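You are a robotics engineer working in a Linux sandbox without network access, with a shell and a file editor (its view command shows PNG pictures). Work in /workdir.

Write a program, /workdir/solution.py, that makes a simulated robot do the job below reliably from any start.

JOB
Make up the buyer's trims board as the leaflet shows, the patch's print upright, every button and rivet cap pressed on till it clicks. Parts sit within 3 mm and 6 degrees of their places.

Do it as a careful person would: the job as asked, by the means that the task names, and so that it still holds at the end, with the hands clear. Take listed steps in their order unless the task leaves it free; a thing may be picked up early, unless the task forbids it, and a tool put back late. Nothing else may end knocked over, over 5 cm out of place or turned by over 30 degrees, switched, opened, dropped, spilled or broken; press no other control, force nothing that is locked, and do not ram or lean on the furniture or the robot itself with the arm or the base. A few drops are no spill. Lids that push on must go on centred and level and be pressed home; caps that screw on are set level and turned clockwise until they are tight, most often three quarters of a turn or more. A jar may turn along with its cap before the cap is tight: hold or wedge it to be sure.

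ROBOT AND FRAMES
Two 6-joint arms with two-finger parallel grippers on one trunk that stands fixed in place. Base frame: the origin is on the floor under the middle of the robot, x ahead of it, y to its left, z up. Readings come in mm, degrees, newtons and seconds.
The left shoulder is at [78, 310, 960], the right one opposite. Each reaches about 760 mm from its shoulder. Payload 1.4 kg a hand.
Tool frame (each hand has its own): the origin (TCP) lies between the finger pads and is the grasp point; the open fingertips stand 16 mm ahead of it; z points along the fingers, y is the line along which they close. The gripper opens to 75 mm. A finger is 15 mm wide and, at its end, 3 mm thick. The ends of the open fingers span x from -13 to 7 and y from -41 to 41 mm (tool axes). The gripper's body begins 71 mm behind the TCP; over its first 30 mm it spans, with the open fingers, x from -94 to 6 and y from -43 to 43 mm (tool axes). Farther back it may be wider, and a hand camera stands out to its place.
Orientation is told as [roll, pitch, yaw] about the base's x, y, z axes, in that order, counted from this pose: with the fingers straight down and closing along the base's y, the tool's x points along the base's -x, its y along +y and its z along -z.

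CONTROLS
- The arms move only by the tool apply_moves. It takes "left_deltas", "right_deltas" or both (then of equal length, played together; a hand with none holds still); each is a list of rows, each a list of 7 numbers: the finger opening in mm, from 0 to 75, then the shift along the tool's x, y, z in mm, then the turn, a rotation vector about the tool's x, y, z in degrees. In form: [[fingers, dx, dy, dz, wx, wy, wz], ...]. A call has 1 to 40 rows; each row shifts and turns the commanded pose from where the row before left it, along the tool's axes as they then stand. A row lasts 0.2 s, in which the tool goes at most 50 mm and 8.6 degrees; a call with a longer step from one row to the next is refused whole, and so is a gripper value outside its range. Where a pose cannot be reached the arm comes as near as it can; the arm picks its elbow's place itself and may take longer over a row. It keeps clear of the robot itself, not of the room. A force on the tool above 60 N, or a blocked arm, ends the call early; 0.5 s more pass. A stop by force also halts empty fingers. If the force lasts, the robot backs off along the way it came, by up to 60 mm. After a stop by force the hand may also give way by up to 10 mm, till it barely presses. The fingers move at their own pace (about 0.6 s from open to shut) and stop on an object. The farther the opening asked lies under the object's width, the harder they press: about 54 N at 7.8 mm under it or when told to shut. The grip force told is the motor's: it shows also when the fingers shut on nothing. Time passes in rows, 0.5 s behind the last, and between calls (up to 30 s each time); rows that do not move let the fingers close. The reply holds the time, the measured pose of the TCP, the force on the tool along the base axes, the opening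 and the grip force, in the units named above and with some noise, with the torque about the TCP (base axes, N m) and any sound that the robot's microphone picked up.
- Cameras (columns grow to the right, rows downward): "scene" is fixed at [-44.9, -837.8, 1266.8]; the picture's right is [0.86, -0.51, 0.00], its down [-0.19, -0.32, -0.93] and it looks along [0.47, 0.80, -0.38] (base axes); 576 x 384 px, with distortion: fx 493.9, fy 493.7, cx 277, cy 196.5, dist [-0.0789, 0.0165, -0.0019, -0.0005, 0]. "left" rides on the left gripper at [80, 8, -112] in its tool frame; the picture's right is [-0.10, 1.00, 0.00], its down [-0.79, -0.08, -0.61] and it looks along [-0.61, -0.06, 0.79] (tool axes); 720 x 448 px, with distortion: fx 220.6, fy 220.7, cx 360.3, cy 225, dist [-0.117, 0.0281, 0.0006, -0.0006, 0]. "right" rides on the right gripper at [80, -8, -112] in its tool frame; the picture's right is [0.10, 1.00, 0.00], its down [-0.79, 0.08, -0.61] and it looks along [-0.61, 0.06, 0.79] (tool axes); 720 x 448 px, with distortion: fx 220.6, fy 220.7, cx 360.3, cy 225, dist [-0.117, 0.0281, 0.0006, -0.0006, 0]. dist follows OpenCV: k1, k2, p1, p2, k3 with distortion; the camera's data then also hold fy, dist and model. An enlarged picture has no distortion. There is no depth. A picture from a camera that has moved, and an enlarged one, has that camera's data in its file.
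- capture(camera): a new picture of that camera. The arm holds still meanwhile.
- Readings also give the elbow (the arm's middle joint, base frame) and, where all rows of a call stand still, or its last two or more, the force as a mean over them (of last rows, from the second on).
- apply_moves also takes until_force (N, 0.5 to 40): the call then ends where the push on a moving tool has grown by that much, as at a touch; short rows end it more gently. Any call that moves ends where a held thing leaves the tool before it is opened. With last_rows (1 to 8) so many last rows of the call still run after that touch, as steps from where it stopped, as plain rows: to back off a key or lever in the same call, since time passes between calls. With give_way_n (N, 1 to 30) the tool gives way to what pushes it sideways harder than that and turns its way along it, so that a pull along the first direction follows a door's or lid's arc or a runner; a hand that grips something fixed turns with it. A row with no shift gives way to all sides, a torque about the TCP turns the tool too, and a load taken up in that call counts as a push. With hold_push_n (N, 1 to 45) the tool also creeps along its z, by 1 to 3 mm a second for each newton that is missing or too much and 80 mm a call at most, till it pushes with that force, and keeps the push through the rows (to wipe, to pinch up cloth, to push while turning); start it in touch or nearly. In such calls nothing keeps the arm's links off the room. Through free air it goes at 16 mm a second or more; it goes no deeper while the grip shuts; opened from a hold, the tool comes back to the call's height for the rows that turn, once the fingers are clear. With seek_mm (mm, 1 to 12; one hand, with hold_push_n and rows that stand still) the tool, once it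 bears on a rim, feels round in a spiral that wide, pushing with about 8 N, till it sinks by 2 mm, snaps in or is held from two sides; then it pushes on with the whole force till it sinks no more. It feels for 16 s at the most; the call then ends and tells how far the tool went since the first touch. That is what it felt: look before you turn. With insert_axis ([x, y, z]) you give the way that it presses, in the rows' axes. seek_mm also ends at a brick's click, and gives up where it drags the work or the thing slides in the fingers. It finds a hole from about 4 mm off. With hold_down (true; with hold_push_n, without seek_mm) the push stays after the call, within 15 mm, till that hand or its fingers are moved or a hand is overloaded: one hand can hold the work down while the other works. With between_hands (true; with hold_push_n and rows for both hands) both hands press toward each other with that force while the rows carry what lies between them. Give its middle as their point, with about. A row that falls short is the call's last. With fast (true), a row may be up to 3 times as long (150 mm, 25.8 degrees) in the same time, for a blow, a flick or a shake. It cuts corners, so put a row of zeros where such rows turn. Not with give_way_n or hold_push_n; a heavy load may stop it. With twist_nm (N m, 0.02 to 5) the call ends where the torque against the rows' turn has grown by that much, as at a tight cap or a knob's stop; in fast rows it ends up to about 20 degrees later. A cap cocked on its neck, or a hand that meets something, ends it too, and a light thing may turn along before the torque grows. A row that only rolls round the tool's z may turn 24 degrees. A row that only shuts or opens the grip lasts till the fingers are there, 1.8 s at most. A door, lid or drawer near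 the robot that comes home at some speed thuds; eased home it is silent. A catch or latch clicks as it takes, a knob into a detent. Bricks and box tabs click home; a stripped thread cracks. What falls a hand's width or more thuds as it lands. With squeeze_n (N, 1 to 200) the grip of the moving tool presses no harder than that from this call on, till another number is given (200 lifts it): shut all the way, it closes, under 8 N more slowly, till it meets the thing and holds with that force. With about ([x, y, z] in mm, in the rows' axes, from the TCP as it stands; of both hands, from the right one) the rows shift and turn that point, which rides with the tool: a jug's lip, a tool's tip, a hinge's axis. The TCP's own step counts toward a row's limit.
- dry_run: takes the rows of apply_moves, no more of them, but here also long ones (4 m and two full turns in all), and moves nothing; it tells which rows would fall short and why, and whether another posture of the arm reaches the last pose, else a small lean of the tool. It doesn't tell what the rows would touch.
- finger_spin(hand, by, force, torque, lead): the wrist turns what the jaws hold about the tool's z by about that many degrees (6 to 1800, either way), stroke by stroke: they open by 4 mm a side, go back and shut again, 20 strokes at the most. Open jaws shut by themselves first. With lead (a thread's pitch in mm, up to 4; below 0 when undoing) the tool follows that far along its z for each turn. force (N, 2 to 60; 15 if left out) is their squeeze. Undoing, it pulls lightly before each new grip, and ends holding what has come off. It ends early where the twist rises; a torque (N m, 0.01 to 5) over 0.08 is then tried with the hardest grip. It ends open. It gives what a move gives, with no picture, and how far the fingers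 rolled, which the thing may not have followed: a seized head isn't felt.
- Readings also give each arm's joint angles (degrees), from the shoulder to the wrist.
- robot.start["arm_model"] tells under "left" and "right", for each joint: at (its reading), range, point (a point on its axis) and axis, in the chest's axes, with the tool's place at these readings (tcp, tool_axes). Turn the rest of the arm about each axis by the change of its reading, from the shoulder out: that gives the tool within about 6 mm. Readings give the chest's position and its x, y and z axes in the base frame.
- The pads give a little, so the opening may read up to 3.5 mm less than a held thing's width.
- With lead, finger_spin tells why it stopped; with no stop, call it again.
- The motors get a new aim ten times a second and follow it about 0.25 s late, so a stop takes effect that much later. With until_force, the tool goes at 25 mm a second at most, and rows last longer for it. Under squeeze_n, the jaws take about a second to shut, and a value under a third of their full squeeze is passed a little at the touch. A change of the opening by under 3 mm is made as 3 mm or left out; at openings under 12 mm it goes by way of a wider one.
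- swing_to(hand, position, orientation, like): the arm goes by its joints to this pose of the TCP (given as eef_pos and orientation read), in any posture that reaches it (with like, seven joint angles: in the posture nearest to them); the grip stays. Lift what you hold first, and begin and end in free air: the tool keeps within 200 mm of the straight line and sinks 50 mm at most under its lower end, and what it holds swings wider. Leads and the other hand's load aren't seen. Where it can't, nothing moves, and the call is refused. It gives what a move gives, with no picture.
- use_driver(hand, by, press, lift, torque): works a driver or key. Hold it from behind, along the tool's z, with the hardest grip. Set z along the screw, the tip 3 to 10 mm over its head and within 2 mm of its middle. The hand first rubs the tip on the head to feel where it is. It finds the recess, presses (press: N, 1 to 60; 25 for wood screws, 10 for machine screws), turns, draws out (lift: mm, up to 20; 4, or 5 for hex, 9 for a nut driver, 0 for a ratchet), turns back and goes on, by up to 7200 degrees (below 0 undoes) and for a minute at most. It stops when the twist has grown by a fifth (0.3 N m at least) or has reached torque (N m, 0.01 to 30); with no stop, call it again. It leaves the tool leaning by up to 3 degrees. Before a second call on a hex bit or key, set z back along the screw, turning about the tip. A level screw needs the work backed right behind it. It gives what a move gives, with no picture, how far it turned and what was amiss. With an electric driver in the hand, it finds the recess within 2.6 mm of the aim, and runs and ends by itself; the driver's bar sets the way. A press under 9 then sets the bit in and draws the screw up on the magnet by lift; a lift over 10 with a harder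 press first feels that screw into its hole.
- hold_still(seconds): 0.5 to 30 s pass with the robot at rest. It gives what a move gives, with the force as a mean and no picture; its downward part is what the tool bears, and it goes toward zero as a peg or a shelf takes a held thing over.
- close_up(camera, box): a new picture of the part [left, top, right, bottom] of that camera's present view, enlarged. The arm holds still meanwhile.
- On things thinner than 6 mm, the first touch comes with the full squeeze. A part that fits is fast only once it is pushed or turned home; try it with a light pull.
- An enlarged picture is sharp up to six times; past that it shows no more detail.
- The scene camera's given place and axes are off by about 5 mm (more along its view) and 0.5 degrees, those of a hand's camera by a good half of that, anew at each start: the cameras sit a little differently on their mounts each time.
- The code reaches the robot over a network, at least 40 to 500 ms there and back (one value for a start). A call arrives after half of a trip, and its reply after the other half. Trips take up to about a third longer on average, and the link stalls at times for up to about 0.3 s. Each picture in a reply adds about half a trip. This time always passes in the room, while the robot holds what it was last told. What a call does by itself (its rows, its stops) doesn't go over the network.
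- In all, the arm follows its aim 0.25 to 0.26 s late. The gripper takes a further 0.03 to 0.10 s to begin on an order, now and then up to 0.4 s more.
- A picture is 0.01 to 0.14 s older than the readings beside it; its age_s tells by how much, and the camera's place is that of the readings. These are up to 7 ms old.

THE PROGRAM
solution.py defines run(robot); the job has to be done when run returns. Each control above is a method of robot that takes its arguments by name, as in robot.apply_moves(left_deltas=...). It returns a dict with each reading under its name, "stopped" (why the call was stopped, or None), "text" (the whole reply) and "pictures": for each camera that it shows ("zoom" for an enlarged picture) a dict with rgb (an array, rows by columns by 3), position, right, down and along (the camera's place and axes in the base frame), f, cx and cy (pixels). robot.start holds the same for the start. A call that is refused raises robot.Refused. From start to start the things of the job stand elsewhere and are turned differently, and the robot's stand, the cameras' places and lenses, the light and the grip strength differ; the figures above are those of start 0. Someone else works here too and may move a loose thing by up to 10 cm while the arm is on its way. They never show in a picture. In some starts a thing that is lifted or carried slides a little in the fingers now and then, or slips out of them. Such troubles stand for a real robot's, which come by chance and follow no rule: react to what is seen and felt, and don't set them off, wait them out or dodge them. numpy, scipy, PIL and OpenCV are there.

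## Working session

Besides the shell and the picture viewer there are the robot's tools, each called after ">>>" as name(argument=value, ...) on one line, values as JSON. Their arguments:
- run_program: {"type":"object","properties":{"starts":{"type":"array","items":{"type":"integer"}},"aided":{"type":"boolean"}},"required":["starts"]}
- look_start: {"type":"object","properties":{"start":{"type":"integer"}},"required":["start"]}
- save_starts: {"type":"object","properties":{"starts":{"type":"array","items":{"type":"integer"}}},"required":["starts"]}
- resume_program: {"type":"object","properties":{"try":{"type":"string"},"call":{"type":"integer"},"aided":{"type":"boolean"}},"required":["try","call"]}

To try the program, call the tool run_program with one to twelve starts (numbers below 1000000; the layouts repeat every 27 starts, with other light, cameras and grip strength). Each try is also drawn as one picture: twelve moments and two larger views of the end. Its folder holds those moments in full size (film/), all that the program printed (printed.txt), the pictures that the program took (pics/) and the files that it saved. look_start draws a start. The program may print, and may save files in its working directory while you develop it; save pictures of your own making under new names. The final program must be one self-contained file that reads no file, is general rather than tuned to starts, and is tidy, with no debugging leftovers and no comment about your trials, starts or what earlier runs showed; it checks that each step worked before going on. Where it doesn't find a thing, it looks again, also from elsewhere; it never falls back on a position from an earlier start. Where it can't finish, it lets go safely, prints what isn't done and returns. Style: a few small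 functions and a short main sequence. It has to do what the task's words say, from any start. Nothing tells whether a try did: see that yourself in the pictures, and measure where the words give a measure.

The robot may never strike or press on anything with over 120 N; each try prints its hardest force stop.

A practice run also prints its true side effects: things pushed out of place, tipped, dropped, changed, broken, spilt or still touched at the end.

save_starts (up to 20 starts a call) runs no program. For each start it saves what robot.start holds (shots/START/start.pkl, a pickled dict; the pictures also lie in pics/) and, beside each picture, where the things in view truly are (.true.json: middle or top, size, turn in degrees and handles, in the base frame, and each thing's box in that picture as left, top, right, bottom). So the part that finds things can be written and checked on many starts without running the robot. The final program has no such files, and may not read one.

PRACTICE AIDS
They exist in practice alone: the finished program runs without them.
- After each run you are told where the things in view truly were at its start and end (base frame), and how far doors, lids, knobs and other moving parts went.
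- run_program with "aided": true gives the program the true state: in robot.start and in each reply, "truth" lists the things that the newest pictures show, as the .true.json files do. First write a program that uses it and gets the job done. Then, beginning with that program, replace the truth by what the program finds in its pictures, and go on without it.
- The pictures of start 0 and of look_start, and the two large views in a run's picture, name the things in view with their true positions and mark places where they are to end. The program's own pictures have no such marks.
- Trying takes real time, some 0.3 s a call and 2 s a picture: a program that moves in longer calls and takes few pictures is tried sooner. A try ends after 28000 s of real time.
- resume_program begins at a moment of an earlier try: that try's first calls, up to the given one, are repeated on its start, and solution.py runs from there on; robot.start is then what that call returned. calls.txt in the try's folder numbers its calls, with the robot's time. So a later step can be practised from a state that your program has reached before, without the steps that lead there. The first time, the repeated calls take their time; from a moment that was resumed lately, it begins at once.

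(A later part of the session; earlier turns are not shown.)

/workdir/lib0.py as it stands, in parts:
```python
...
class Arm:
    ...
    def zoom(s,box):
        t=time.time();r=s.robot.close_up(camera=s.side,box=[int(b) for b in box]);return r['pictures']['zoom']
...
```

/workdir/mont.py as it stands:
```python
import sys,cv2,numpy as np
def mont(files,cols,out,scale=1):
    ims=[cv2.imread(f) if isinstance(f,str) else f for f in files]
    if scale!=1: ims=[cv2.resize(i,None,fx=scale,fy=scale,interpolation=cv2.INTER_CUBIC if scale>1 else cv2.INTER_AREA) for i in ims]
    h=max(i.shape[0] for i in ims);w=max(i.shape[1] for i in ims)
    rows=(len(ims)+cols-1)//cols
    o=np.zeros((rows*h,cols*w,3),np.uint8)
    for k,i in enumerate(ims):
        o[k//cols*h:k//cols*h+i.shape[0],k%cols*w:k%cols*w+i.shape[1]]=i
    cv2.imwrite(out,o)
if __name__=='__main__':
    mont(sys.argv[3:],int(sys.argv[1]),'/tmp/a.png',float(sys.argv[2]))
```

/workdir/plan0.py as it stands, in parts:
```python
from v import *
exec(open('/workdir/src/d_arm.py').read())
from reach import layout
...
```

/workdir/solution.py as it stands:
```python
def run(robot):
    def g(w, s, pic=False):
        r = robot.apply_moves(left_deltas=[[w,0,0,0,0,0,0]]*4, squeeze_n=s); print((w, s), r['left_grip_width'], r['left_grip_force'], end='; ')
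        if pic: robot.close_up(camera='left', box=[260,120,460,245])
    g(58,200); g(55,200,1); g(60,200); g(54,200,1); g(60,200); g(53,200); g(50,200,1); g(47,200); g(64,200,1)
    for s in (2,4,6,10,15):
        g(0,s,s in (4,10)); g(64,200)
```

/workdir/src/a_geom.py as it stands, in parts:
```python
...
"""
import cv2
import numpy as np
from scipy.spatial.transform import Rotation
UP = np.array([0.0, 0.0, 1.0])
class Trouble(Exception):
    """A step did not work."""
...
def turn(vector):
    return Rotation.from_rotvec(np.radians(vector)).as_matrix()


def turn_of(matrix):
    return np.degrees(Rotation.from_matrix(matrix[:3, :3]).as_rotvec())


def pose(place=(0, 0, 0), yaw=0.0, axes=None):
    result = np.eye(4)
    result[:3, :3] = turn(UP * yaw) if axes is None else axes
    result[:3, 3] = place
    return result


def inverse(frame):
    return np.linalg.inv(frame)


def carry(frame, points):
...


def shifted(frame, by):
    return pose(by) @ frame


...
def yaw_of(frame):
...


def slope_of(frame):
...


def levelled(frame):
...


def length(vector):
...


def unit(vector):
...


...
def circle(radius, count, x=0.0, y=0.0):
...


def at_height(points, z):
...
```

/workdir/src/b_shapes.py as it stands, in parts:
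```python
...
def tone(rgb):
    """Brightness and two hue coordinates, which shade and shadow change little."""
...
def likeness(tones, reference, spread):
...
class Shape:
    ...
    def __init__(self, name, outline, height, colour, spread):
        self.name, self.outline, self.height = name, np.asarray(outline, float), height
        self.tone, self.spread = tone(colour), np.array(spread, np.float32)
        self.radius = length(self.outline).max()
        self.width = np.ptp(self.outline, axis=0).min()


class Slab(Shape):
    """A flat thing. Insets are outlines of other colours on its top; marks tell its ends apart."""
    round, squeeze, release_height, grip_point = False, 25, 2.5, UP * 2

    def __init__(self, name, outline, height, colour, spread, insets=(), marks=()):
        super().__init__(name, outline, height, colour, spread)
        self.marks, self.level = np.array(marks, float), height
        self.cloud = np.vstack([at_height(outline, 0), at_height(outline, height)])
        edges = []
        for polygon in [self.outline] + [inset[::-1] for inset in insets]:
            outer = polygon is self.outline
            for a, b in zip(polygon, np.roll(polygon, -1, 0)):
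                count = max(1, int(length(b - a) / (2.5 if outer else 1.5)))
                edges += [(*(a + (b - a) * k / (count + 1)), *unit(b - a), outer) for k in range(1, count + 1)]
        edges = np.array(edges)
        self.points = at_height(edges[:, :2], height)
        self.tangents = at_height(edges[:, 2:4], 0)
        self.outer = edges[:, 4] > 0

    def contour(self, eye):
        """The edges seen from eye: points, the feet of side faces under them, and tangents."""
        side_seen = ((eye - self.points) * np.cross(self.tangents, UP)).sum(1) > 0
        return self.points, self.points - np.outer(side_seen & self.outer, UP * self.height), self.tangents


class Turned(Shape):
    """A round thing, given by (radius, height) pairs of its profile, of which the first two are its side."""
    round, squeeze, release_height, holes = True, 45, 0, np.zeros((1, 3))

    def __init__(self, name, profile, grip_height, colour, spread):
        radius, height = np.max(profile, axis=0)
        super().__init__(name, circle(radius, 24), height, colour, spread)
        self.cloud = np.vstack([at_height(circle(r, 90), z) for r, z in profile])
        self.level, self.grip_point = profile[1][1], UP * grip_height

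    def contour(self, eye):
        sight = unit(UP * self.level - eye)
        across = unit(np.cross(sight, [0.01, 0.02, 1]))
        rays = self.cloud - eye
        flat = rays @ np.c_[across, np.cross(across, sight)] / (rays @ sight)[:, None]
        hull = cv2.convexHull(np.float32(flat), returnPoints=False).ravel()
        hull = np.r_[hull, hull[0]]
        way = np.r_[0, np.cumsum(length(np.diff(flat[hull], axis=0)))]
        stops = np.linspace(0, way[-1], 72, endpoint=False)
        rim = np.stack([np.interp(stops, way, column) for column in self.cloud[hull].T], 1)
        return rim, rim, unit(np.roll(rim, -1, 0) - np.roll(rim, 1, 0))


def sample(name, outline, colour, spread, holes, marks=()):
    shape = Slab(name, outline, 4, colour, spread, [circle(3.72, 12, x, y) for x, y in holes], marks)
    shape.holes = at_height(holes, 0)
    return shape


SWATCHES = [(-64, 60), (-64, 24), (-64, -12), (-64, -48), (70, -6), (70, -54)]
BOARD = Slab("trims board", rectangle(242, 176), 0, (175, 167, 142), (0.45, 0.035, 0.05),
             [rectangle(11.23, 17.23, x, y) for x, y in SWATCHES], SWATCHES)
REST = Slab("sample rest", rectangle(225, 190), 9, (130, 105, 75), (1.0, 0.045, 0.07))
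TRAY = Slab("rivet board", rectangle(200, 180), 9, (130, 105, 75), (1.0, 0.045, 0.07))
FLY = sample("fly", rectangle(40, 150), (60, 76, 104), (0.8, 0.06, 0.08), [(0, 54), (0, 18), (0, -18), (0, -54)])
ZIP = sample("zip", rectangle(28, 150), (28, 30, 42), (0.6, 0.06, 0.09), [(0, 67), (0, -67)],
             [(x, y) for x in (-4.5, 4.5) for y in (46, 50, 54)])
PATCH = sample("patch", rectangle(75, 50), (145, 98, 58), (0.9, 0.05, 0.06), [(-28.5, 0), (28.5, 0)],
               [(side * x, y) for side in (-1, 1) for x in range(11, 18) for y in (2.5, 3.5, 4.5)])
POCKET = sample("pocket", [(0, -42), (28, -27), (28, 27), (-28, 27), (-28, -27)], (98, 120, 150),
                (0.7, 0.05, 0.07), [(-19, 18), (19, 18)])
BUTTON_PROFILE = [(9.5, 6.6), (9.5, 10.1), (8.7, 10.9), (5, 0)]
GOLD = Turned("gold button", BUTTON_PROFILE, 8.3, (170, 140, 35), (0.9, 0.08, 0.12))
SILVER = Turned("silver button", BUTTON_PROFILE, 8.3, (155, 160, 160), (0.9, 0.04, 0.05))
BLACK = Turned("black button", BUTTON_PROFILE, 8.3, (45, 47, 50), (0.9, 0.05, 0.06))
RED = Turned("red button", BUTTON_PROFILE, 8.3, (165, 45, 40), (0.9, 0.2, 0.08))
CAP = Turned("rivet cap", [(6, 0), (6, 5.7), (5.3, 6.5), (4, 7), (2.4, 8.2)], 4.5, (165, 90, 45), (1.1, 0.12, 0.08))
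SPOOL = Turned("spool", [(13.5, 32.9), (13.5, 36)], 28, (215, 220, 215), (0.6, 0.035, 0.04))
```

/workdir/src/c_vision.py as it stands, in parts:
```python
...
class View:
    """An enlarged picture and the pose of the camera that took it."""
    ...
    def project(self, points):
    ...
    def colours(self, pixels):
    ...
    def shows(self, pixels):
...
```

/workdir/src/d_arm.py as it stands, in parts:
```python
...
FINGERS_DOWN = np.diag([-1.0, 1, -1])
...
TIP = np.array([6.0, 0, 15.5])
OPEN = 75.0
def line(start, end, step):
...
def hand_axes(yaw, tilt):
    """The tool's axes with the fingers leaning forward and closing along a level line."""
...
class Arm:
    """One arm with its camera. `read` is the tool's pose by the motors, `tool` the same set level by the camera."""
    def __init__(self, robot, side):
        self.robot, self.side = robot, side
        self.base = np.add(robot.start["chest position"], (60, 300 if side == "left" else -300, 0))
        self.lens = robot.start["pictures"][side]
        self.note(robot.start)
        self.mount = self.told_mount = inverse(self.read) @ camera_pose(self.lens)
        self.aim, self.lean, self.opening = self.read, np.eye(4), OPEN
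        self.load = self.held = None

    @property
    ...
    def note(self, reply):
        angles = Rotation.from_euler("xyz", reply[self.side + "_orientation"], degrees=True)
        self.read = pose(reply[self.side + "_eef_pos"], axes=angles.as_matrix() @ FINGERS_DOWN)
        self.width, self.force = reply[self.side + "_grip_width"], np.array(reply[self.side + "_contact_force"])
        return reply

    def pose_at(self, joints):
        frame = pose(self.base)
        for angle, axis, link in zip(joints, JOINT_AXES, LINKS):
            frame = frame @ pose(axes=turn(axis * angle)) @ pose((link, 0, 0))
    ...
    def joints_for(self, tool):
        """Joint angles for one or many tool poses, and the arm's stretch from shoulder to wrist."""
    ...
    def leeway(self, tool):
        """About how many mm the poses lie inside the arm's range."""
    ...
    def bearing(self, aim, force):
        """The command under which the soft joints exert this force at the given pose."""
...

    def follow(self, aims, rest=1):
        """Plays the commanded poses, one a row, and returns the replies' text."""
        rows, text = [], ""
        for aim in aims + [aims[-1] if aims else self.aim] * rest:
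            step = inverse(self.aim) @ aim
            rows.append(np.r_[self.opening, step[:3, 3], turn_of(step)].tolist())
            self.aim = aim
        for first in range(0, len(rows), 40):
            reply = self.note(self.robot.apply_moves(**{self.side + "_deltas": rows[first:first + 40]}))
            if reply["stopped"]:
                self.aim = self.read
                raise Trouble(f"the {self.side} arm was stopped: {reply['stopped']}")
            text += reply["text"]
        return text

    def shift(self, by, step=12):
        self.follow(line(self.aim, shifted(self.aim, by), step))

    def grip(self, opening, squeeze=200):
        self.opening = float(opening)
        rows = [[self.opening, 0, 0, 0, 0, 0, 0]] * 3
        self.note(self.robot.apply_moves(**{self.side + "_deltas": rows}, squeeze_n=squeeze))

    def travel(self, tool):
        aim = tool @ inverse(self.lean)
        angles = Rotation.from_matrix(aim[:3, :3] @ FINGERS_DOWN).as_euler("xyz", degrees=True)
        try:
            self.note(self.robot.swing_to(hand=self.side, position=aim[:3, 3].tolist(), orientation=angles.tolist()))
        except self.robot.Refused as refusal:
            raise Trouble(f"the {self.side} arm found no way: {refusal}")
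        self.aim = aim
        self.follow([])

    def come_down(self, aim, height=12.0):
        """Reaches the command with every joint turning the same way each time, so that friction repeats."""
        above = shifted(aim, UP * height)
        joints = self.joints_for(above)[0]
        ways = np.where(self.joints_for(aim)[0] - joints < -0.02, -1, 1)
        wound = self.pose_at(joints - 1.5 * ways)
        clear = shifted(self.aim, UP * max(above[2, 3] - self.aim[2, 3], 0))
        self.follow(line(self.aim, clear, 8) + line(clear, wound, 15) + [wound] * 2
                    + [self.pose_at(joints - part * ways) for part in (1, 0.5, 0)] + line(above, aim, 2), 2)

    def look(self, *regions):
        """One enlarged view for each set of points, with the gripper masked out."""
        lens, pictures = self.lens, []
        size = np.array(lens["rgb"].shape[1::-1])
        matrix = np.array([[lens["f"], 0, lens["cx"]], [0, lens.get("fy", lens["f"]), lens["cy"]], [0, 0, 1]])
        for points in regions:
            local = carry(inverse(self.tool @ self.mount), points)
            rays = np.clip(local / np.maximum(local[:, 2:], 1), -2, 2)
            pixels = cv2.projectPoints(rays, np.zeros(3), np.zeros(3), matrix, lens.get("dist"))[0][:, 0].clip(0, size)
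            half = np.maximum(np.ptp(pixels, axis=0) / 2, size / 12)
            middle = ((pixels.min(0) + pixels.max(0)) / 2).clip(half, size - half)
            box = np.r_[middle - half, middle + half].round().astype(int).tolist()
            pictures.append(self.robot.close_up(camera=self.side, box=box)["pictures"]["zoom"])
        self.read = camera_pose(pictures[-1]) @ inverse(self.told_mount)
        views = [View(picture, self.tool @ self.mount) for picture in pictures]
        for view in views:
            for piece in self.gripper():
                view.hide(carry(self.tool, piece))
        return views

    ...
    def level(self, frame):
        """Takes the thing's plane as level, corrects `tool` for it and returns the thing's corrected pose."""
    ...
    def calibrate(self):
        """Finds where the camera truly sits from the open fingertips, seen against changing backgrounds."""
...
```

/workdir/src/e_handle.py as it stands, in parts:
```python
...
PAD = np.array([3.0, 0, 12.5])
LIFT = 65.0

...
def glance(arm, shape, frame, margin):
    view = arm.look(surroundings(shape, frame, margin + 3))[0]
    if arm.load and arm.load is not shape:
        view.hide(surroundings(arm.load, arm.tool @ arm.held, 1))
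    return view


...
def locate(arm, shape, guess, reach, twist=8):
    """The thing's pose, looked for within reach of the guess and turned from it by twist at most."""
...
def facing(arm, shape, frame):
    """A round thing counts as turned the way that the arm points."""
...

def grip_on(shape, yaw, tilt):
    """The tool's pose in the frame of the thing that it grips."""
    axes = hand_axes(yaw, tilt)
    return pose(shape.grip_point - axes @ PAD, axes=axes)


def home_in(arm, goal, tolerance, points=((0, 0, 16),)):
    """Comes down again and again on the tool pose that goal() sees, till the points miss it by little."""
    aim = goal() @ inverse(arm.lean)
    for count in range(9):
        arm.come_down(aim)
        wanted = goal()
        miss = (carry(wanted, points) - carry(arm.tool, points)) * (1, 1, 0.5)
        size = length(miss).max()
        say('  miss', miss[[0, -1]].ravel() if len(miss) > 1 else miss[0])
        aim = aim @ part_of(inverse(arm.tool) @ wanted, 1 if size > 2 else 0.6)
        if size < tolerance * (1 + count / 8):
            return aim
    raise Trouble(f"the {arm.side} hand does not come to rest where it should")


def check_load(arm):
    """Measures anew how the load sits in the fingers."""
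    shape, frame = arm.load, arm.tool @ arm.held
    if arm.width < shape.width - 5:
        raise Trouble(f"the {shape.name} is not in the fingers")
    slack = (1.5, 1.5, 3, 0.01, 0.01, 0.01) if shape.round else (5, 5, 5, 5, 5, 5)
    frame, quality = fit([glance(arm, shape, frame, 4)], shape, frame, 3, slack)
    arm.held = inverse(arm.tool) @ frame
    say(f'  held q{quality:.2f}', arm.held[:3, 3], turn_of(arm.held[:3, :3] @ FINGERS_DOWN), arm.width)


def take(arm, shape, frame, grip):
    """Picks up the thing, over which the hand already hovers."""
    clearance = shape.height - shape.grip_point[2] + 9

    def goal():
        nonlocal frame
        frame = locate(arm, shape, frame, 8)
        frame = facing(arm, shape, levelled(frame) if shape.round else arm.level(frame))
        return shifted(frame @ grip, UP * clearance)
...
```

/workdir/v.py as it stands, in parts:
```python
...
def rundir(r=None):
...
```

>>> resume_program(try="021_start19", call=229)

```text
start 19: the program ran to its end; ended at 364 s after 25 calls; force stops 0; side effects: none; picture: runs/027_start19/film.png
truly, at the start (base frame, mm): trims board middle [346.0, 136.0, 764.0], turned 170.0 degrees; button fly sample middle [474.0, 463.0, 764.0], turned -90.0 degrees; zip sample middle [474.0, 398.0, 766.0], turned -90.0 degrees; waistband patch middle [527.0, 314.0, 764.0], turned -90.0 degrees; pocket sample middle [432.0, 313.0, 763.0], turned -90.0 degrees; sample spool middle [519.0, -180.0, 772.0], turned -127.0 degrees; sample spool middle [429.0, -300.0, 772.0], turned -127.0 degrees; fly button middle [371.0, -194.0, 767.0], turned -127.0 degrees; fly button middle [430.0, -114.0, 767.0], turned -127.0 degrees; fly button middle [341.0, -234.0, 767.0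], turned -127.0 degrees; fly button middle [400.0, -154.0, 767.0], turned -127.0 degrees; rivet cap middle [474.0, -147.0, 766.0], turned -127.0 degrees; rivet cap middle [445.0, -187.0, 766.0], turned -127.0 degrees; rivet cap middle [415.0, -227.0, 766.0], turned -127.0 degrees; rivet cap middle [385.0, -267.0, 766.0], turned -127.0 degrees; rivet cap middle [489.0, -220.0, 766.0], turned -127.0 degrees
truly, at the end (base frame, mm): trims board middle [347.0, 136.0, 764.0], turned 170.0 degrees; button fly sample middle [437.0, 113.0, 759.0], turned 170.0 degrees; zip sample middle [384.0, 123.0, 761.0], turned 170.0 degrees; waistband patch middle [282.0, 92.0, 759.0], turned 170.0 degrees; pocket sample middle [431.0, 315.0, 763.0], turned -90.0 degrees; sample spool middle [519.0, -180.0, 772.0], turned -127.0 degrees; sample spool middle [429.0, -300.0, 772.0], turned -127.0 degrees; fly button middle [371.0, -194.0, 767.0], turned -127.0 degrees; fly button middle [430.0, -114.0, 767.0], turned -127.0 degrees; fly button middle [341.0, -234.0, 767.0], turned -127.0 degrees; fly button middle [400.0, -154.0, 767.0], turned -127.0 degrees; rivet cap middle [474.0, -147.0, 766.0], turned -127.0 degrees; rivet cap middle [445.0, -187.0, 766.0], turned -127.0 degrees; rivet cap middle [415.0, -227.0, 766.0], turned -127.0 degrees; rivet cap middle [385.0, -267.0, 766.0], turned -127.0 degrees; rivet cap middle [489.0, -220.0, 766.0], turned -127.0 degrees
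(58, 200) 58.1 0.1; (55, 200) 56.2 0.1; (60, 200) 60.0 0.0; (54, 200) 54.3 0.5; (60, 200) 60.0 0.1; (53, 200) 53.2 1.0; (50, 200) 48.3 0.5; (47, 200) 45.2 0.6; (64, 200) 64.2 0.0; (0, 2) 55.9 3.1; (64, 200) 63.8 0.1; (0, 4) 31.9 6.2; (64, 200) 63.8 0.1; (0, 6) 42.6 0.6; (64, 200) 63.5 0.1; (0, 10) 31.9 11.2; (64, 200) 63.8 0.1; (0, 15) 31.9 13.4; (64, 200) 63.8 0.0;
```

```bash
cd /workdir; cat > z.py <<'E'
from v import *
fs=sorted(glob.glob(rundir(sys.argv[1] if sys.argv[1]!='.' else None)+'/pics/*zoom.png'))
fs=eval('fs['+sys.argv[3]+']') if len(sys.argv)>3 else fs
s=float(sys.argv[2]);mont([cv2.imread(f)[::-1,::-1] for f in fs],min(len(fs),int(2.5/s)),'/tmp/a.png',s)
E
python3 z.py . .4
```

```text
(no output)
```

View /tmp/a.png

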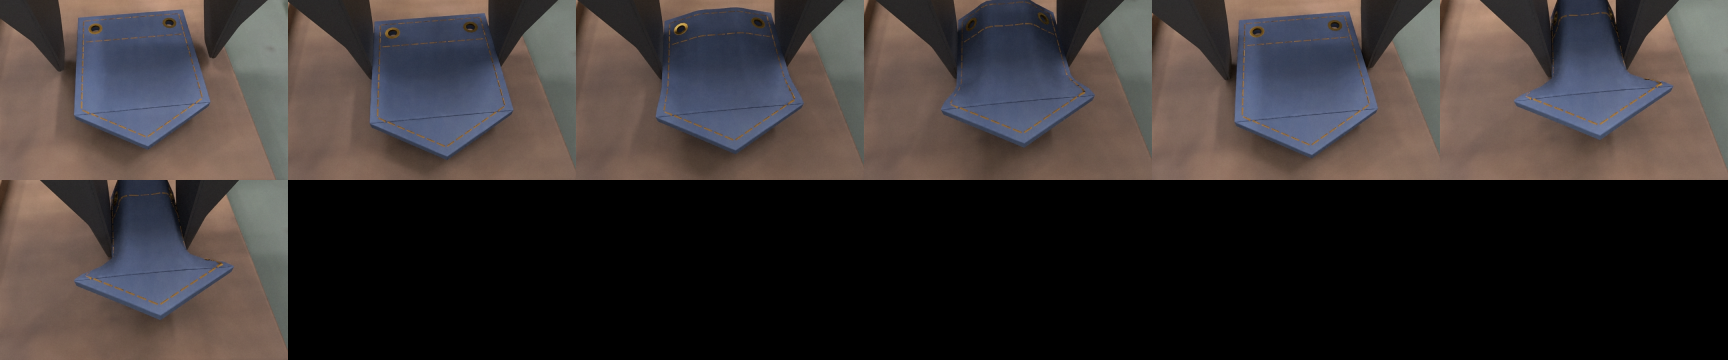

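```bash
cd /workdir
python3 z.py . 1 2:4
```

```text
(no output)
```

View /tmp/a.png

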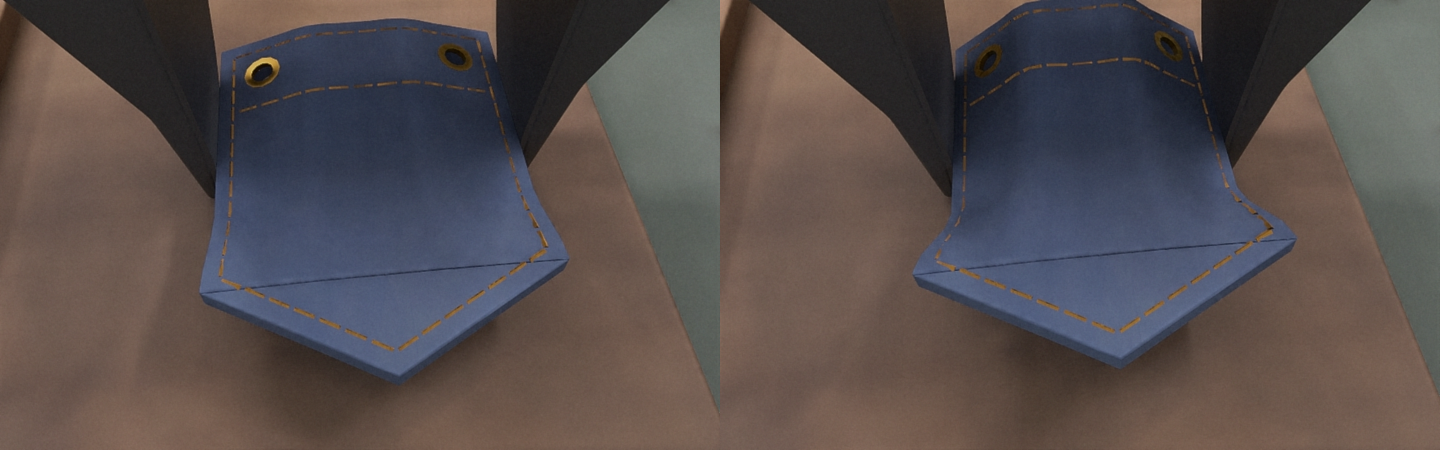

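```bash
cd /workdir && python3 - <<'E'
s=open('/workdir/src/b_shapes.py').read()
s=s.replace('''        self.width = np.ptp(self.outline, axis=0).min()
''','''        self.width = np.ptp(self.outline, axis=0).min()
        self.shut_to, self.when_held = 0.0, self
''')
s=s.replace("round, squeeze, release_height, grip_point = False, 25, 2.5, UP * 2","round, squeeze, grip_point = False, 25, UP * 2")
s=s.replace("round, squeeze, release_height, holes = True, 45, 0, np.zeros((1, 3))","round, squeeze, holes, grip_yaws = True, 45, np.zeros((1, 3)), (0,)")
s=s.replace('''    shape.holes = at_height(holes, 0)
    return shape
''','''    shape.holes = at_height(holes, 0)
    shape.grip_yaws = (90, -90) if np.ptp(shape.outline[:, 0]) == shape.width else (0, 180)
    return shape


def bowed(shape, width):
    """The edges of a limp sample that stay straight when the fingers pinch it to this width."""
    result, straight = copy.copy(shape), shape.outer & (abs(shape.tangents[:, 1]) > 0.1)
    result.points, result.tangents, result.outer = (edges[straight] for edges in (shape.points, shape.tangents, shape.outer))
    result.points[:, 0] = result.points[:, 0].clip(-width / 2, width / 2)
    return result
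''')
s=s.replace('''BUTTON_PROFILE = ''','''POCKET.shut_to, POCKET.when_held = 53.0, bowed(POCKET, 53.0)
BUTTON_PROFILE = ''',1)
s=s.replace("(2.4, 8.2)], 4.5, (","(2.4, 8.2)], 5.3, (")
open('/workdir/src/b_shapes.py','w').write(s)
s=open('/workdir/src/a_geom.py').read()
s=s.replace("import cv2\n","import copy\nimport itertools\n\nimport cv2\n")
open('/workdir/src/a_geom.py','w').write(s)

s=open('/workdir/src/d_arm.py').read()
s=s.replace('''        self.note(robot.start)
''','''        self.clicked = False
        self.note(robot.start)
''')
s=s.replace('''        self.load = self.held = None
''','''        self.trail = np.zeros(6)
        self.load = self.held = None
''')
s=s.replace('''np.array(reply[self.side + "_contact_force"])
        return reply
''','''np.array(reply[self.side + "_contact_force"])
        self.clicked |= any(word in reply["text"].partition("heard")[2] for word in ("snap", "click"))
        if reply["stopped"]:
            self.aim = self.read
            raise Trouble(f"the {self.side} arm {reply['stopped']}")
''')
a=s.index('    def follow(');b=s.index('    def shift(')
s=s[:a]+'''    def follow(self, aims, rest=1):
        """Plays the commanded poses, one a row."""
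        rows = []
        for aim in aims + [aims[-1] if aims else self.aim] * rest:
            step = inverse(self.aim) @ aim
            rows.append(np.r_[self.opening, step[:3, 3], turn_of(step)].tolist())
            self.aim = aim
        for first in range(0, len(rows), 40):
            self.note(self.robot.apply_moves(**{self.side + "_deltas": rows[first:first + 40]}))

    def rise(self, height):
        free = shifted(self.aim, UP * min(height, 15))
        self.follow(line(self.aim, free, 3) + line(free, shifted(self.aim, UP * height), 12))

'''+s[s.index('    def grip('):]
a=s.index('    def travel(');b=s.index('    def look(')
s=s[:a]+'''    def travel(self, tool):
        aim = tool @ inverse(self.lean)
        angles = Rotation.from_matrix(aim[:3, :3] @ FINGERS_DOWN).as_euler("xyz", degrees=True)
        try:
            reply = self.robot.swing_to(hand=self.side, position=aim[:3, 3].tolist(), orientation=angles.tolist())
        except self.robot.Refused as refusal:
            raise Trouble(f"the {self.side} arm found no way: {refusal}")
        self.aim = aim
        self.note(reply)
        self.follow([])

    def come_down(self, tool, height=12.0):
        """Reaches the pose with every joint turning the same way each time, so that friction repeats."""
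        aim = self.pose_at(self.joints_for(tool @ inverse(self.lean))[0] + self.trail)
        above = shifted(aim, UP * height)
        if self.leeway(np.array([aim, above])).min() < -4:
            raise Trouble(f"the {self.side} arm cannot reach there")
        joints = self.joints_for(above)[0]
        ways = np.where(self.joints_for(aim)[0] - joints < -0.02, -1, 1)
        wound = self.pose_at(joints - 1.5 * ways)
        clear = shifted(self.aim, UP * max(above[2, 3] - self.aim[2, 3], 0))
        self.follow(line(self.aim, clear, 8) + line(clear, wound, 15) + [wound] * 2
                    + [self.pose_at(joints - part * ways) for part in (1, 0.5, 0)] + line(above, aim, 2), 2)

    def learn_trail(self, share):
        """Notes how far the joints have come to rest behind their command."""
        self.trail += share * (self.joints_for(self.aim)[0] - self.joints_for(self.read)[0] - self.trail)

'''+s[b:]
open('/workdir/src/d_arm.py','w').write(s)

s=open('/workdir/src/e_handle.py').read()
s=s[:s.index('def grip_on(')].replace("LIFT = 65.0","FINGER_END = np.array([(7.0, 0, 16), (-4, 0, 16)])\nLIFT = 70.0").replace("if arm.load and arm.load is not shape:","if arm.load and arm.load.when_held is not shape:")+'''def grip_on(shape, yaw, tilt):
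    """The tool's pose in the frame of the thing that it grips."""
    axes = hand_axes(yaw, tilt)
    return pose(shape.grip_point - axes @ PAD, axes=axes)


def overhang(grip):
    """How far the fingertips reach below the thing that they grip."""
    return max(-carry(grip, FINGER_END)[:, 2].min(), 0)


def home_in(arm, wanted, look, tolerance, points=(TIP,), height=12.0):
    """Comes down on the wanted pose, which look() sees anew each time, till the tool's points miss it by little."""
    for count in range(8):
        arm.come_down(wanted, height)
        wanted = look()
        miss = length((carry(inverse(wanted) @ arm.tool, points) - points) / tolerance).max()
        say('  miss', (carry(inverse(wanted) @ arm.tool, points) - points)[0], round(miss, 2))
        arm.learn_trail(1.0 if miss > 2 else 0.6)
        if miss < 1 + count / 5:
            return wanted
    raise Trouble(f"the {arm.side} hand does not come to rest where it should")


def check_load(arm):
    """Measures anew how the load sits in the fingers."""
    shape, frame = arm.load.when_held, arm.tool @ arm.held
    if arm.width < shape.width - 7:
        raise Trouble(f"the {shape.name} is not in the fingers")
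    slack = (1.5, 1.5, 3, 0.01, 0.01, 0.01) if shape.round else (5, 5, 5, 5, 5, 5)
    frame, quality = fit([glance(arm, shape, frame, 4)], shape, frame, 3, slack)
    arm.held = inverse(arm.tool) @ frame
    say(f'  held q{quality:.2f}', arm.held[:3, 3], round(slope_of(frame), 1), arm.width)


def take(arm, shape, frame, grip):
    """Picks up the thing, over which the hand already hovers."""
    def look(height):
        nonlocal frame
        frame = locate(arm, shape, frame, 8)
        frame = facing(arm, shape, frame if shape.round else arm.level(frame))
        return shifted(frame @ grip, UP * height)

    clear = shape.height - shape.grip_point[2] + 9
    tips = [PAD + (0, side * shape.width / 2, 0) for side in (-1, 1)]
    arm.grip(min(shape.width + 16, OPEN))
    above = home_in(arm, shifted(facing(arm, shape, frame) @ grip, UP * clear), lambda: look(clear), 3, tips)
    home_in(arm, shifted(above, -UP * clear), lambda: look(0), (1.8, 2.2, 1.2), tips, clear + 10)
    place = carry(inverse(arm.tool), frame[:3, 3])
    arm.grip(shape.shut_to, shape.squeeze)
    arm.load, arm.held = shape, pose(place * (1, 0, 1), axes=grip[:3, :3].T)
    arm.rise(LIFT)


def lower_onto(arm, seat, look, peg):
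    """Lowers the load till its holes are over the pegs of the seat, whose pose look() sees anew."""
    def above(seat, height=peg + 2.5):
        return shifted(facing(arm, shape, seat), UP * height) @ inverse(arm.held)

    shape = arm.load
    check_load(arm)
    for _ in range(5):
        wanted = home_in(arm, above(seat), lambda: above(look()), (0.9, 0.9, 2), carry(arm.held, shape.holes))
        sink = peg + 3 - overhang(inverse(arm.held))
        arm.come_down(shifted(wanted, -UP * sink), sink + 12)
        seat = look()
        check_load(arm)
        miss = carry(inverse(seat) @ arm.tool @ arm.held, shape.holes) - shape.holes
        say('  lowered', miss[[0, -1]].ravel(), arm.force, arm.clicked)
        if arm.clicked or miss[:, 2].max() < peg - 1.8 and length(miss[:, :2]).max() < 2.2:
            return
    raise Trouble(f"the {shape.name} does not go over its pins")


def push_home(arm, forces):
    """Presses straight down where the hand rests, harder and harder till a click is heard."""
    rest = arm.aim
    for force in forces:
        if not arm.clicked:
            arm.follow(line(arm.aim, arm.bearing(rest, -UP * force), 4), 2)
            say('  push', force, arm.force, arm.read[:3, 3])
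    if arm.aim is not rest:
        arm.follow(line(arm.aim, rest, 6))


def touch_down(arm, tool):
    """Lowers the hand, from a little above the pose, till it bears on something."""
    arm.come_down(shifted(tool, UP * 18))
    free_lag = (arm.read - arm.aim)[2, 3]
    for _ in range(14):
        arm.follow(line(arm.aim, shifted(arm.aim, -UP * 4), 2))
        if (arm.read - arm.aim)[2, 3] > free_lag + 4:
            return


def let_go(arm):
    arm.grip(min(max(arm.width, arm.load.width) + 10, OPEN))
    arm.load = None
    arm.rise(45)
'''
open('/workdir/src/e_handle.py','w').write(s)
E
cat > src/f_job.py <<'E'


# ---------------------------------------------------------------- the bench

TILTS = np.arange(0, 41, 5)
OUT_OF_REACH = 1000.0
DETOUR = 25.0
CARD_HEIGHT = 11.5
CELL = 5.0
STANDS = (BOARD, REST, TRAY)
BARE_SPOTS = {BOARD: (-4, 30, 0), REST: (16, 9, 9), TRAY: (0, 22, 9)}


class Part:
    """A thing to mount. It lies at `slot` in the frame of `stand` and belongs at `seat` on the board."""

    def __init__(self, shape, stand, slot, seat, peg, colour=None):
        self.shape, self.stand, self.slot, self.seat, self.peg = shape, stand, pose(slot), pose(seat), peg
        self.tone = shape.tone if colour is None else tone(colour)
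        self.clicks = seat[2] > 0
        self.loose = self.seated = self.done = False


def leaflet():
    """The parts in the order in which they go on."""
    samples = [(POCKET, (62, -36), (22, -24)), (PATCH, (62, 53), (55, 55)), (ZIP, (-19, 0), (-40, 6)), (FLY, (-83, 0), (-94, 6))]
    buttons = zip((GOLD, SILVER, BLACK, RED), (25, -75, 75, -25), (60, 24, -12, -48))
    caps = zip([(-75, -5), (-25, -5), (25, -5), (75, -5), (-25, 50), (25, 50)],
               [(-40, 73), (-40, -61), (26.5, 55), (83.5, 55), (3, -6), (41, -6)])
    spools = [(-75, -6, (170, 115, 30)), (75, -54, (35, 60, 100))]
    return ([Part(shape, REST, (*slot, 17), (*seat, 0), 9.6) for shape, slot, seat in samples]
            + [Part(shape, TRAY, (x, -60, 17), (-94, y, 4), 5.6) for shape, x, y in buttons]
            + [Part(CAP, TRAY, (*slot, 17), (*seat, 4), 5.6) for slot, seat in caps]
            + [Part(SPOOL, TRAY, (x, 50, 9), (92, y, 0), 27, colour) for x, y, colour in spools])


class Bench:
    """The arms, the parts, and where the board and the two trays were last seen."""

    def __init__(self, robot):
        self.arms = [Arm(robot, "left"), Arm(robot, "right")]
        self.parts, self.places, self.busy = leaflet(), {}, None
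        self.slid = {stand: np.zeros(3) for stand in STANDS}

    def engage(self, arm):
        """Makes this the working arm and draws the other one back."""
        if self.busy not in (None, arm):
            outward = np.sign(self.busy.base[1])
            self.busy.travel(pose(self.busy.base + (190, outward * 160, 40), axes=hand_axes(outward * 40, 10)))
        self.busy = arm
        return arm

    def overlook(self, place, choice=0):
        """Brings a camera high over the place, at one of several viewpoints, and returns its arm."""
        arms = sorted(self.arms, key=lambda arm: (not arm.load, length((place - arm.base)[:2])))
        arm = self.engage(arms[0])
        x, y = (place - arm.base)[:2]
        swivel, height = [(0, 60), (25, 100), (-25, 20)][choice]
        yaw = np.degrees(np.arctan2(y, x)) + swivel
        out = np.clip(np.hypot(x, y) - 110, 230, 400)
        arm.travel(pose(arm.base + turn(UP * yaw) @ (out, 0, height), axes=hand_axes(yaw - swivel, 25)))
        return arm

    def seek(self, shape, guess, reach, twist):
        """Looks for the thing from one viewpoint after the other."""
        for choice in range(3):
            arm = self.overlook(guess[:3, 3], choice)
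            try:
                return locate(arm, shape, guess, reach, twist)
            except Trouble:
                continue
        raise Trouble(f"the {shape.name} is not to be seen")

    def see(self, stand, reach=8):
        """The stand's pose in a new picture from the working arm, which is levelled by it."""
        try:
            self.places[stand] = self.busy.level(locate(self.busy, stand, self.places[stand], reach, 8 + reach / 5))
        except Trouble:
            if reach > 100:
                raise
            return self.see(stand, 130 if reach > 8 else 35)
        return self.places[stand]

    def survey(self):
        """Finds the board, then the sample rest to its left and the rivet tray to its right."""
        ahead = pose(np.mean([arm.base for arm in self.arms], axis=0) + (400, 10, -210))
        self.places[BOARD] = self.seek(BOARD, ahead, 320, 90)
        beside = pose(self.see(BOARD)[:3, 3] - UP * CARD_HEIGHT, -90)
        for stand, side in ((REST, 1), (TRAY, -1)):
            self.places[stand] = self.seek(stand, shifted(beside, (0, side * 290, 0)), 220, 60)
            self.see(stand)
        say('survey', [(self.places[s][:3, 3].round(), round(yaw_of(self.places[s]))) for s in STANDS])
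        self.sort_colours()

    def sort_colours(self):
        """Tells by their colours which button and which spool waits where on the tray."""
        tray = self.places[TRAY]
        view = glance(self.busy, TRAY, tray, 10)
        towards = unit(carry(inverse(tray), view.camera[:3, 3]) * (1, 1, 0))
        for shapes, patch in (((GOLD, SILVER, BLACK, RED), at_height(circle(5.5, 12), 10)),
                              ((SPOOL,), [towards * 12 + UP * z for z in range(8, 24)])):
            group = [part for part in self.parts if part.shape in shapes]
            seen = [(part.slot, tone(view.colours(view.project(carry(tray @ part.slot, patch))[None]).mean((0, 1))))
                    for part in group]
            say('tones', np.array([t for _, t in seen]).ravel())
            best = min(itertools.permutations(seen), key=lambda order: sum(
                length((shade - part.tone) / (1, 0.15, 0.15)) ** 2 for part, (_, shade) in zip(group, order)))
            for part, (slot, _) in zip(group, best):
                if part.slot is not slot: say('SWAPPED', part.shape.name)
                part.slot = slot

    def bare_table(self, stand):
        """Points on the table round the stand, seen from above, and at which of them nothing stands."""
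        arm = self.overlook(self.places[stand][:3, 3])
        frame = self.see(stand, 35)
        steps = np.arange(-400, 401, CELL)
        points = at_height(np.stack(np.meshgrid(steps, steps), -1), -CARD_HEIGHT * (stand is BOARD)) + frame[:3, 3]
        view = glance(arm, stand, frame, 300)
        pixels = view.project(points)
        tones, shown = cv2.medianBlur(tone(view.colours(pixels)), 3), view.shows(pixels)
        gap = (abs(carry(inverse(frame), points)[..., :2]) - stand.outline.max(0)).max(-1)
        table = np.median(tones[shown & (gap > 20) & (gap < 90)], axis=0)
        bare = shown & (likeness(tones, table, (0.6, 0.03, 0.035)) > 0.5)
        _dump('bare', rgb=view.colours(pixels).astype(np.uint8), bare=bare, gap=gap)
        return points, bare, gap

    def efforts(self, shape, frame):
        """For each arm and each way to grip the thing at this pose, how awkward that is."""
        rows = []
        for arm in self.arms:
            tools = facing(arm, shape, levelled(frame)) @ grips(shape)
            room = np.minimum(arm.leeway(tools) - 8, arm.leeway(shifted(tools, UP * LIFT)))
            strain = np.tile((abs(TILTS - 8) / 12) ** 3, len(shape.grip_yaws)) + (25 / (room.clip(0) + 4)) ** 2
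            rows.append(np.where(room > 0, strain, OUT_OF_REACH))
        return np.array(rows)

    def ends(self, part, places):
        return [self.efforts(part.shape, frame) for frame in (places[part.stand] @ part.slot, places[BOARD] @ part.seat)]

    def work_left(self, places):
        """How awkward the parts that are still to be mounted are, with the stands at these places."""
        pairs = [self.ends(part, places) for part in self.parts if not part.done]
        return sum(min((start + end).min(), start.min() + end.min() + DETOUR) for start, end in pairs)

    def draw_near(self, stand):
        """Slides the stand over bare table to where the arms reach its parts, if that is worth it."""
        def work(way):
            return self.work_left({**self.places, stand: shifted(self.places[stand], way)}) + length(way) / 5

        worth = work(np.zeros(3)) - 25
        say('work', stand.name, round(worth + 25))
        if min(work(way) for way in at_height(np.vstack([circle(60, 8), circle(140, 8)]), 0)) > worth:
            return
        points, bare, gap = self.bare_table(stand)
        footprint = np.float32(gap < 12)
        blocked = cv2.filter2D(np.float32(~bare & (gap > 22)), -1, footprint) > 6
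        middle = np.array(gap.shape) // 2
        cells = [cell for cell in np.argwhere(~blocked[::4, ::4]) * 4 if length(cell - middle) * CELL < 220
                 and not blocked[tuple(np.int32(np.linspace(middle, cell, 20)).T)].any()]
        way = min((points[tuple(cell)] - points[tuple(middle)] for cell in cells), key=work)
        say('best way', way, round(work(way)), len(cells))
        if work(way) < worth:
            self.slide(stand, way)

    def fingertip_poses(self, *places):
        """The arm that reaches all the places best with its shut fingertips, and its poses there."""
        options = []
        for arm, tilt in itertools.product(self.arms, TILTS[1:]):
            axes = hand_axes(0, tilt)
            tools = np.array([facing(arm, CAP, pose(place)) @ pose(-axes @ TIP, axes=axes) for place in places])
            room = min(arm.leeway(tools).min() - 8, arm.leeway(shifted(tools, UP * LIFT)).min())
            if room > 0:
                options.append((abs(tilt - 10) + 100 / (room + 4) + 12 * (arm is not self.busy), arm, tools))
        if not options:
            raise Trouble("neither arm reaches there")
        return min(options, key=lambda option: option[0])[1:]

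    def put_finger_on(self, arm, tool, stand, point):
        """Sets the shut fingertips lightly on a point of the stand."""
        def look(reach=8):
            return pose(carry(self.see(stand, reach), point) + UP * 4 - tool[:3, :3] @ TIP, axes=tool[:3, :3])

        self.engage(arm).travel(shifted(tool, UP * LIFT))
        arm.grip(0, 20)
        arm.come_down(shifted(home_in(arm, look(35), look, (1.2, 1.2, 3)), -UP * 6), 18)

    def slide(self, stand, way):
        """Slides the stand with the fingertips pressed on a bare spot of it."""
        spot, force = BARE_SPOTS[stand], 8.0
        for _ in range(4):
            place = carry(self.places[stand], spot)
            arm, (tool, _) = self.fingertip_poses(place, place + way)
            self.put_finger_on(arm, tool, stand, spot)
            start, rest = self.places[stand][:3, 3], arm.aim
            upright = inverse(facing(arm, CAP, rest)) @ rest
            load = (0.4 * unit(way) - UP) * force
            for step in line(rest, shifted(rest, way), 25):
                rest = facing(arm, CAP, step) @ upright
                arm.follow(line(arm.aim, arm.bearing(rest, load), 5))
                skid = carry(arm.tool, TIP) - carry(self.see(stand, 35), spot)
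                say('  slide', skid, self.places[stand][:3, 3] - start, round(yaw_of(self.places[stand])), arm.force, (arm.read - rest)[:3, 3])
                if length(skid[:2]) > 7:
                    force += 6
                    break
            arm.follow(line(arm.aim, arm.read, 5))
            arm.rise(45)
            moved = (self.see(stand, 35)[:3, 3] - start) * (1, 1, 0)
            self.slid[stand] += moved
            way = way - moved
            say('slid', stand.name, moved, 'left', way)
            arm.rise(LIFT - 45)
            if length(way) < 20:
                return

    def free_spot(self, shape, start, end):
        """A pose on bare table that suits a grip from start and another one on to end."""
        points, bare, _ = self.bare_table(BOARD)
        room = cv2.distanceTransform(np.uint8(bare), cv2.DIST_L2, 3)[::5, ::5] * CELL - shape.radius
        spots = [(pose(place, yaw), 200 / min(space, 50) + length(place - self.places[BOARD][:3, 3]) / 50)
                 for place, space in zip(points[::5, ::5][room > 12], room[room > 12])
                 for yaw in range(0, 1 if shape.round else 360, 20)
                 if min(length((place - arm.base)[:2]) for arm in self.arms) < 480]
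        best, least = None, OUT_OF_REACH
        for spot, effort in spots:
            there = self.efforts(shape, spot) * 3
            effort += (start + there).min() + (there + end).min()
            if effort < least:
                best, least = spot, effort
        if best is None:
            raise Trouble(f"there is no room to set the {shape.name} down")
        say('spot', best[:3, 3], round(yaw_of(best)), least, len(spots))
        return best

    def fetch(self, part, arm, grip):
        """Picks the part up."""
        shape, frame = part.shape, levelled(self.places[part.stand] @ part.slot)
        self.engage(arm).travel(shifted(facing(arm, shape, frame) @ grip, UP * LIFT))
        if part.loose:
            frame = locate(arm, shape, frame, 40, 25)
            grip = shifted(grip, UP * max(overhang(grip) - 0.3, 0))
        elif shape.round:
            frame = locate(arm, shape, self.see(part.stand, 35) @ part.slot, 10)
        else:
            frame = locate(arm, shape, frame, 35, 15)
        take(arm, shape, frame if shape.round else arm.level(frame), grip)

    def lay_down(self, part, spot):
        """Sets the load down on the table."""
        arm = self.busy
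        tool = facing(arm, part.shape, spot) @ inverse(arm.held)
        arm.travel(shifted(tool, UP * (LIFT + 10)))
        touch_down(arm, tool)
        part.stand, part.slot, part.loose = BOARD, inverse(self.places[BOARD]) @ arm.tool @ arm.held, True
        let_go(arm)
        arm.rise(40)

    def set_on(self, part):
        """Sets the load on its seat and checks that it stays there."""
        arm = self.busy
        seat = facing(arm, part.shape, levelled(self.places[BOARD]) @ part.seat)
        arm.travel(shifted(seat @ inverse(arm.held), UP * LIFT))
        arm.clicked = False
        lower_onto(arm, self.see(BOARD, 35) @ part.seat, lambda: self.see(BOARD) @ part.seat, part.peg)
        if part.clicks:
            push_home(arm, (4, 9, 15))
        part.stand, part.slot, part.loose = BOARD, part.seat, True
        let_go(arm)
        self.check_seat(part)
        part.done = arm.clicked or not part.clicks

    def check_seat(self, part):
        seat = self.see(BOARD) @ part.seat
        try:
            error = inverse(seat) @ locate(self.busy, part.shape, seat, 4)
        finally:
            self.busy.rise(LIFT - 45)
        say('  seat', error[:3, 3], turn_of(error))
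        part.seated = length(carry(error, part.shape.holes) - part.shape.holes).max() < 4
        if not part.seated:
            raise Trouble(f"the {part.shape.name} is not on its seat")

    def press(self, part):
        """Presses a button or cap that sits on its pin home with the shut fingertips."""
        top = carry(part.seat, UP * part.shape.height)
        arm, (tool,) = self.fingertip_poses(carry(self.places[BOARD], top))
        arm.clicked = False
        self.put_finger_on(arm, tool, BOARD, top)
        push_home(arm, (5, 10, 16, 24, 33, 44))
        arm.rise(45)
        part.done = arm.clicked
        self.check_seat(part)

    def move(self, part):
        """Carries the part to its seat or, if no one grip serves for that, to a free spot on the way."""
        start, end = self.ends(part, self.places)
        spot = None
        if (start + end).min() > start.min() + end.min() + DETOUR:
            spot = self.free_spot(part.shape, start, end)
            end = self.efforts(part.shape, spot) * 3
        arm, way = np.unravel_index((start + end).argmin(), start.shape)
        say('=====', part.shape.name, part.seat[:2, 3], self.arms[arm].side, 'yaw', part.shape.grip_yaws[way // len(TILTS)], 'tilt', TILTS[way % len(TILTS)], round((start + end).min(), 1))
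        if (start + end).min() >= OUT_OF_REACH:
            raise Trouble(f"the {part.shape.name} is out of reach")
        self.fetch(part, self.arms[arm], grips(part.shape)[way])
        if spot is None:
            self.set_on(part)
        else:
            self.lay_down(part, spot)

    def mount(self, part):
        for _ in range(4):
            try:
                self.press(part) if part.seated else self.move(part)
            except Trouble as trouble:
                say('TROUBLE', trouble)
                print(trouble)
                if self.busy.load:
                    let_go(self.busy)
                self.busy.rise(40)
                return
            if part.done:
                return


@functools.cache
def grips(shape):
    return np.array([grip_on(shape, yaw, tilt) for yaw in shape.grip_yaws for tilt in TILTS])


def run(robot):
    bench = Bench(robot)
    for arm in bench.arms:
        bench.engage(arm).calibrate()
    bench.survey()
    for stand in STANDS:
        bench.draw_near(stand)
    for part in bench.parts:
        bench.mount(part)
    for stand in STANDS[::-1]:
        if length(bench.slid[stand]) > 20:
            bench.slide(stand, -bench.slid[stand])
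    bench.engage(None)
    print("not done:", [part.shape.name for part in bench.parts if not part.done])
E
sed -i 's/^import itertools/import functools\nimport itertools/' src/a_geom.py
cat > dbg.py <<'E'


import pickle as _pk, time as _tm, collections as _co
np.set_printoptions(precision=2, suppress=True, linewidth=250)
_log = open("log.txt", "w")
_n = [0, 0]
def say(*a): print(f"[{_n[0]}/{_n[1]}]", *a, file=_log, flush=True)
def _dump(name, **k): _pk.dump(k, open(f"{name}{_n[0]:04d}.pkl", "wb"))
_fit = fit
def fit(views, shape, frame, reach, *a, **k):
    T, q = _fit(views, shape, frame, reach, *a, **k)
    _n[0] += 1
    _dump("fit", views=[dict(png=cv2.imencode('.jpg', v.raw, [1, 97, cv2.IMWRITE_JPEG_SAMPLING_FACTOR, cv2.IMWRITE_JPEG_SAMPLING_FACTOR_444])[1], f=v.focal, c=v.middle, camera=v.camera, free=cv2.imencode('.png', np.uint8(v.free))[1]) for v in views],
          name=shape.name, held=shape is POCKET.when_held, T0=frame, T=T, q=q, reach=reach, a=a)
    return T, q
_vi = View.__init__
def _init(self, picture, camera):
    _vi(self, picture, camera); self.raw = picture["rgb"]
View.__init__ = _init
_KNOWN = ("time_s", "_eef_pos", "_orientation", "_contact_force", "_mean force", "_ft_torque", "_grip_width", "_grip_force", "_joint angles", "_elbow", "joints allow", "chest", "stops so far")
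_T = _co.Counter()
class _Robot:
    def __init__(self, r): self.r, self.start, self.Refused = r, r.start, r.Refused
    def __getattr__(self, name):
        def call(**k):
            t = _tm.time(); _n[1] += 1
            reply = getattr(self.r, name)(**k); _T[name] += _tm.time() - t; _T['n_' + name] += 1
            odd = [x for x in reply.get("text", "").split("\n") if x.strip() and not any(k in x.split(":")[0] for k in _KNOWN)]
            if odd and (name == "apply_moves" or "heard" in reply["text"] or reply.get("stopped")): say("TEXT", name, " | ".join(odd)[:300])
            return reply
        return call
_run = run
def run(robot):
    t = _tm.time()
    try: _run(_Robot(robot))
    finally: say("TIME", round(_tm.time() - t), {k: round(v) for k, v in _T.items()})
E
cat > mk.sh <<'E'
cat src/[a-f]_*.py $1 dbg.py > solution.py
E
cat > mainS.py <<'E'

def run(robot):
    bench = Bench(robot)
    for arm in bench.arms:
        bench.engage(arm).calibrate()
    bench.survey()
    for stand in STANDS:
        bench.draw_near(stand)
    say('work', bench.work_left(bench.places))
    for stand in STANDS[::-1]:
        if length(bench.slid[stand]) > 20:
            bench.slide(stand, -bench.slid[stand])
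E
sh mk.sh mainS.py; df -h /workdir | tail -1
```

```text
/dev/vda        252G  2.0G   80G   3% /
```

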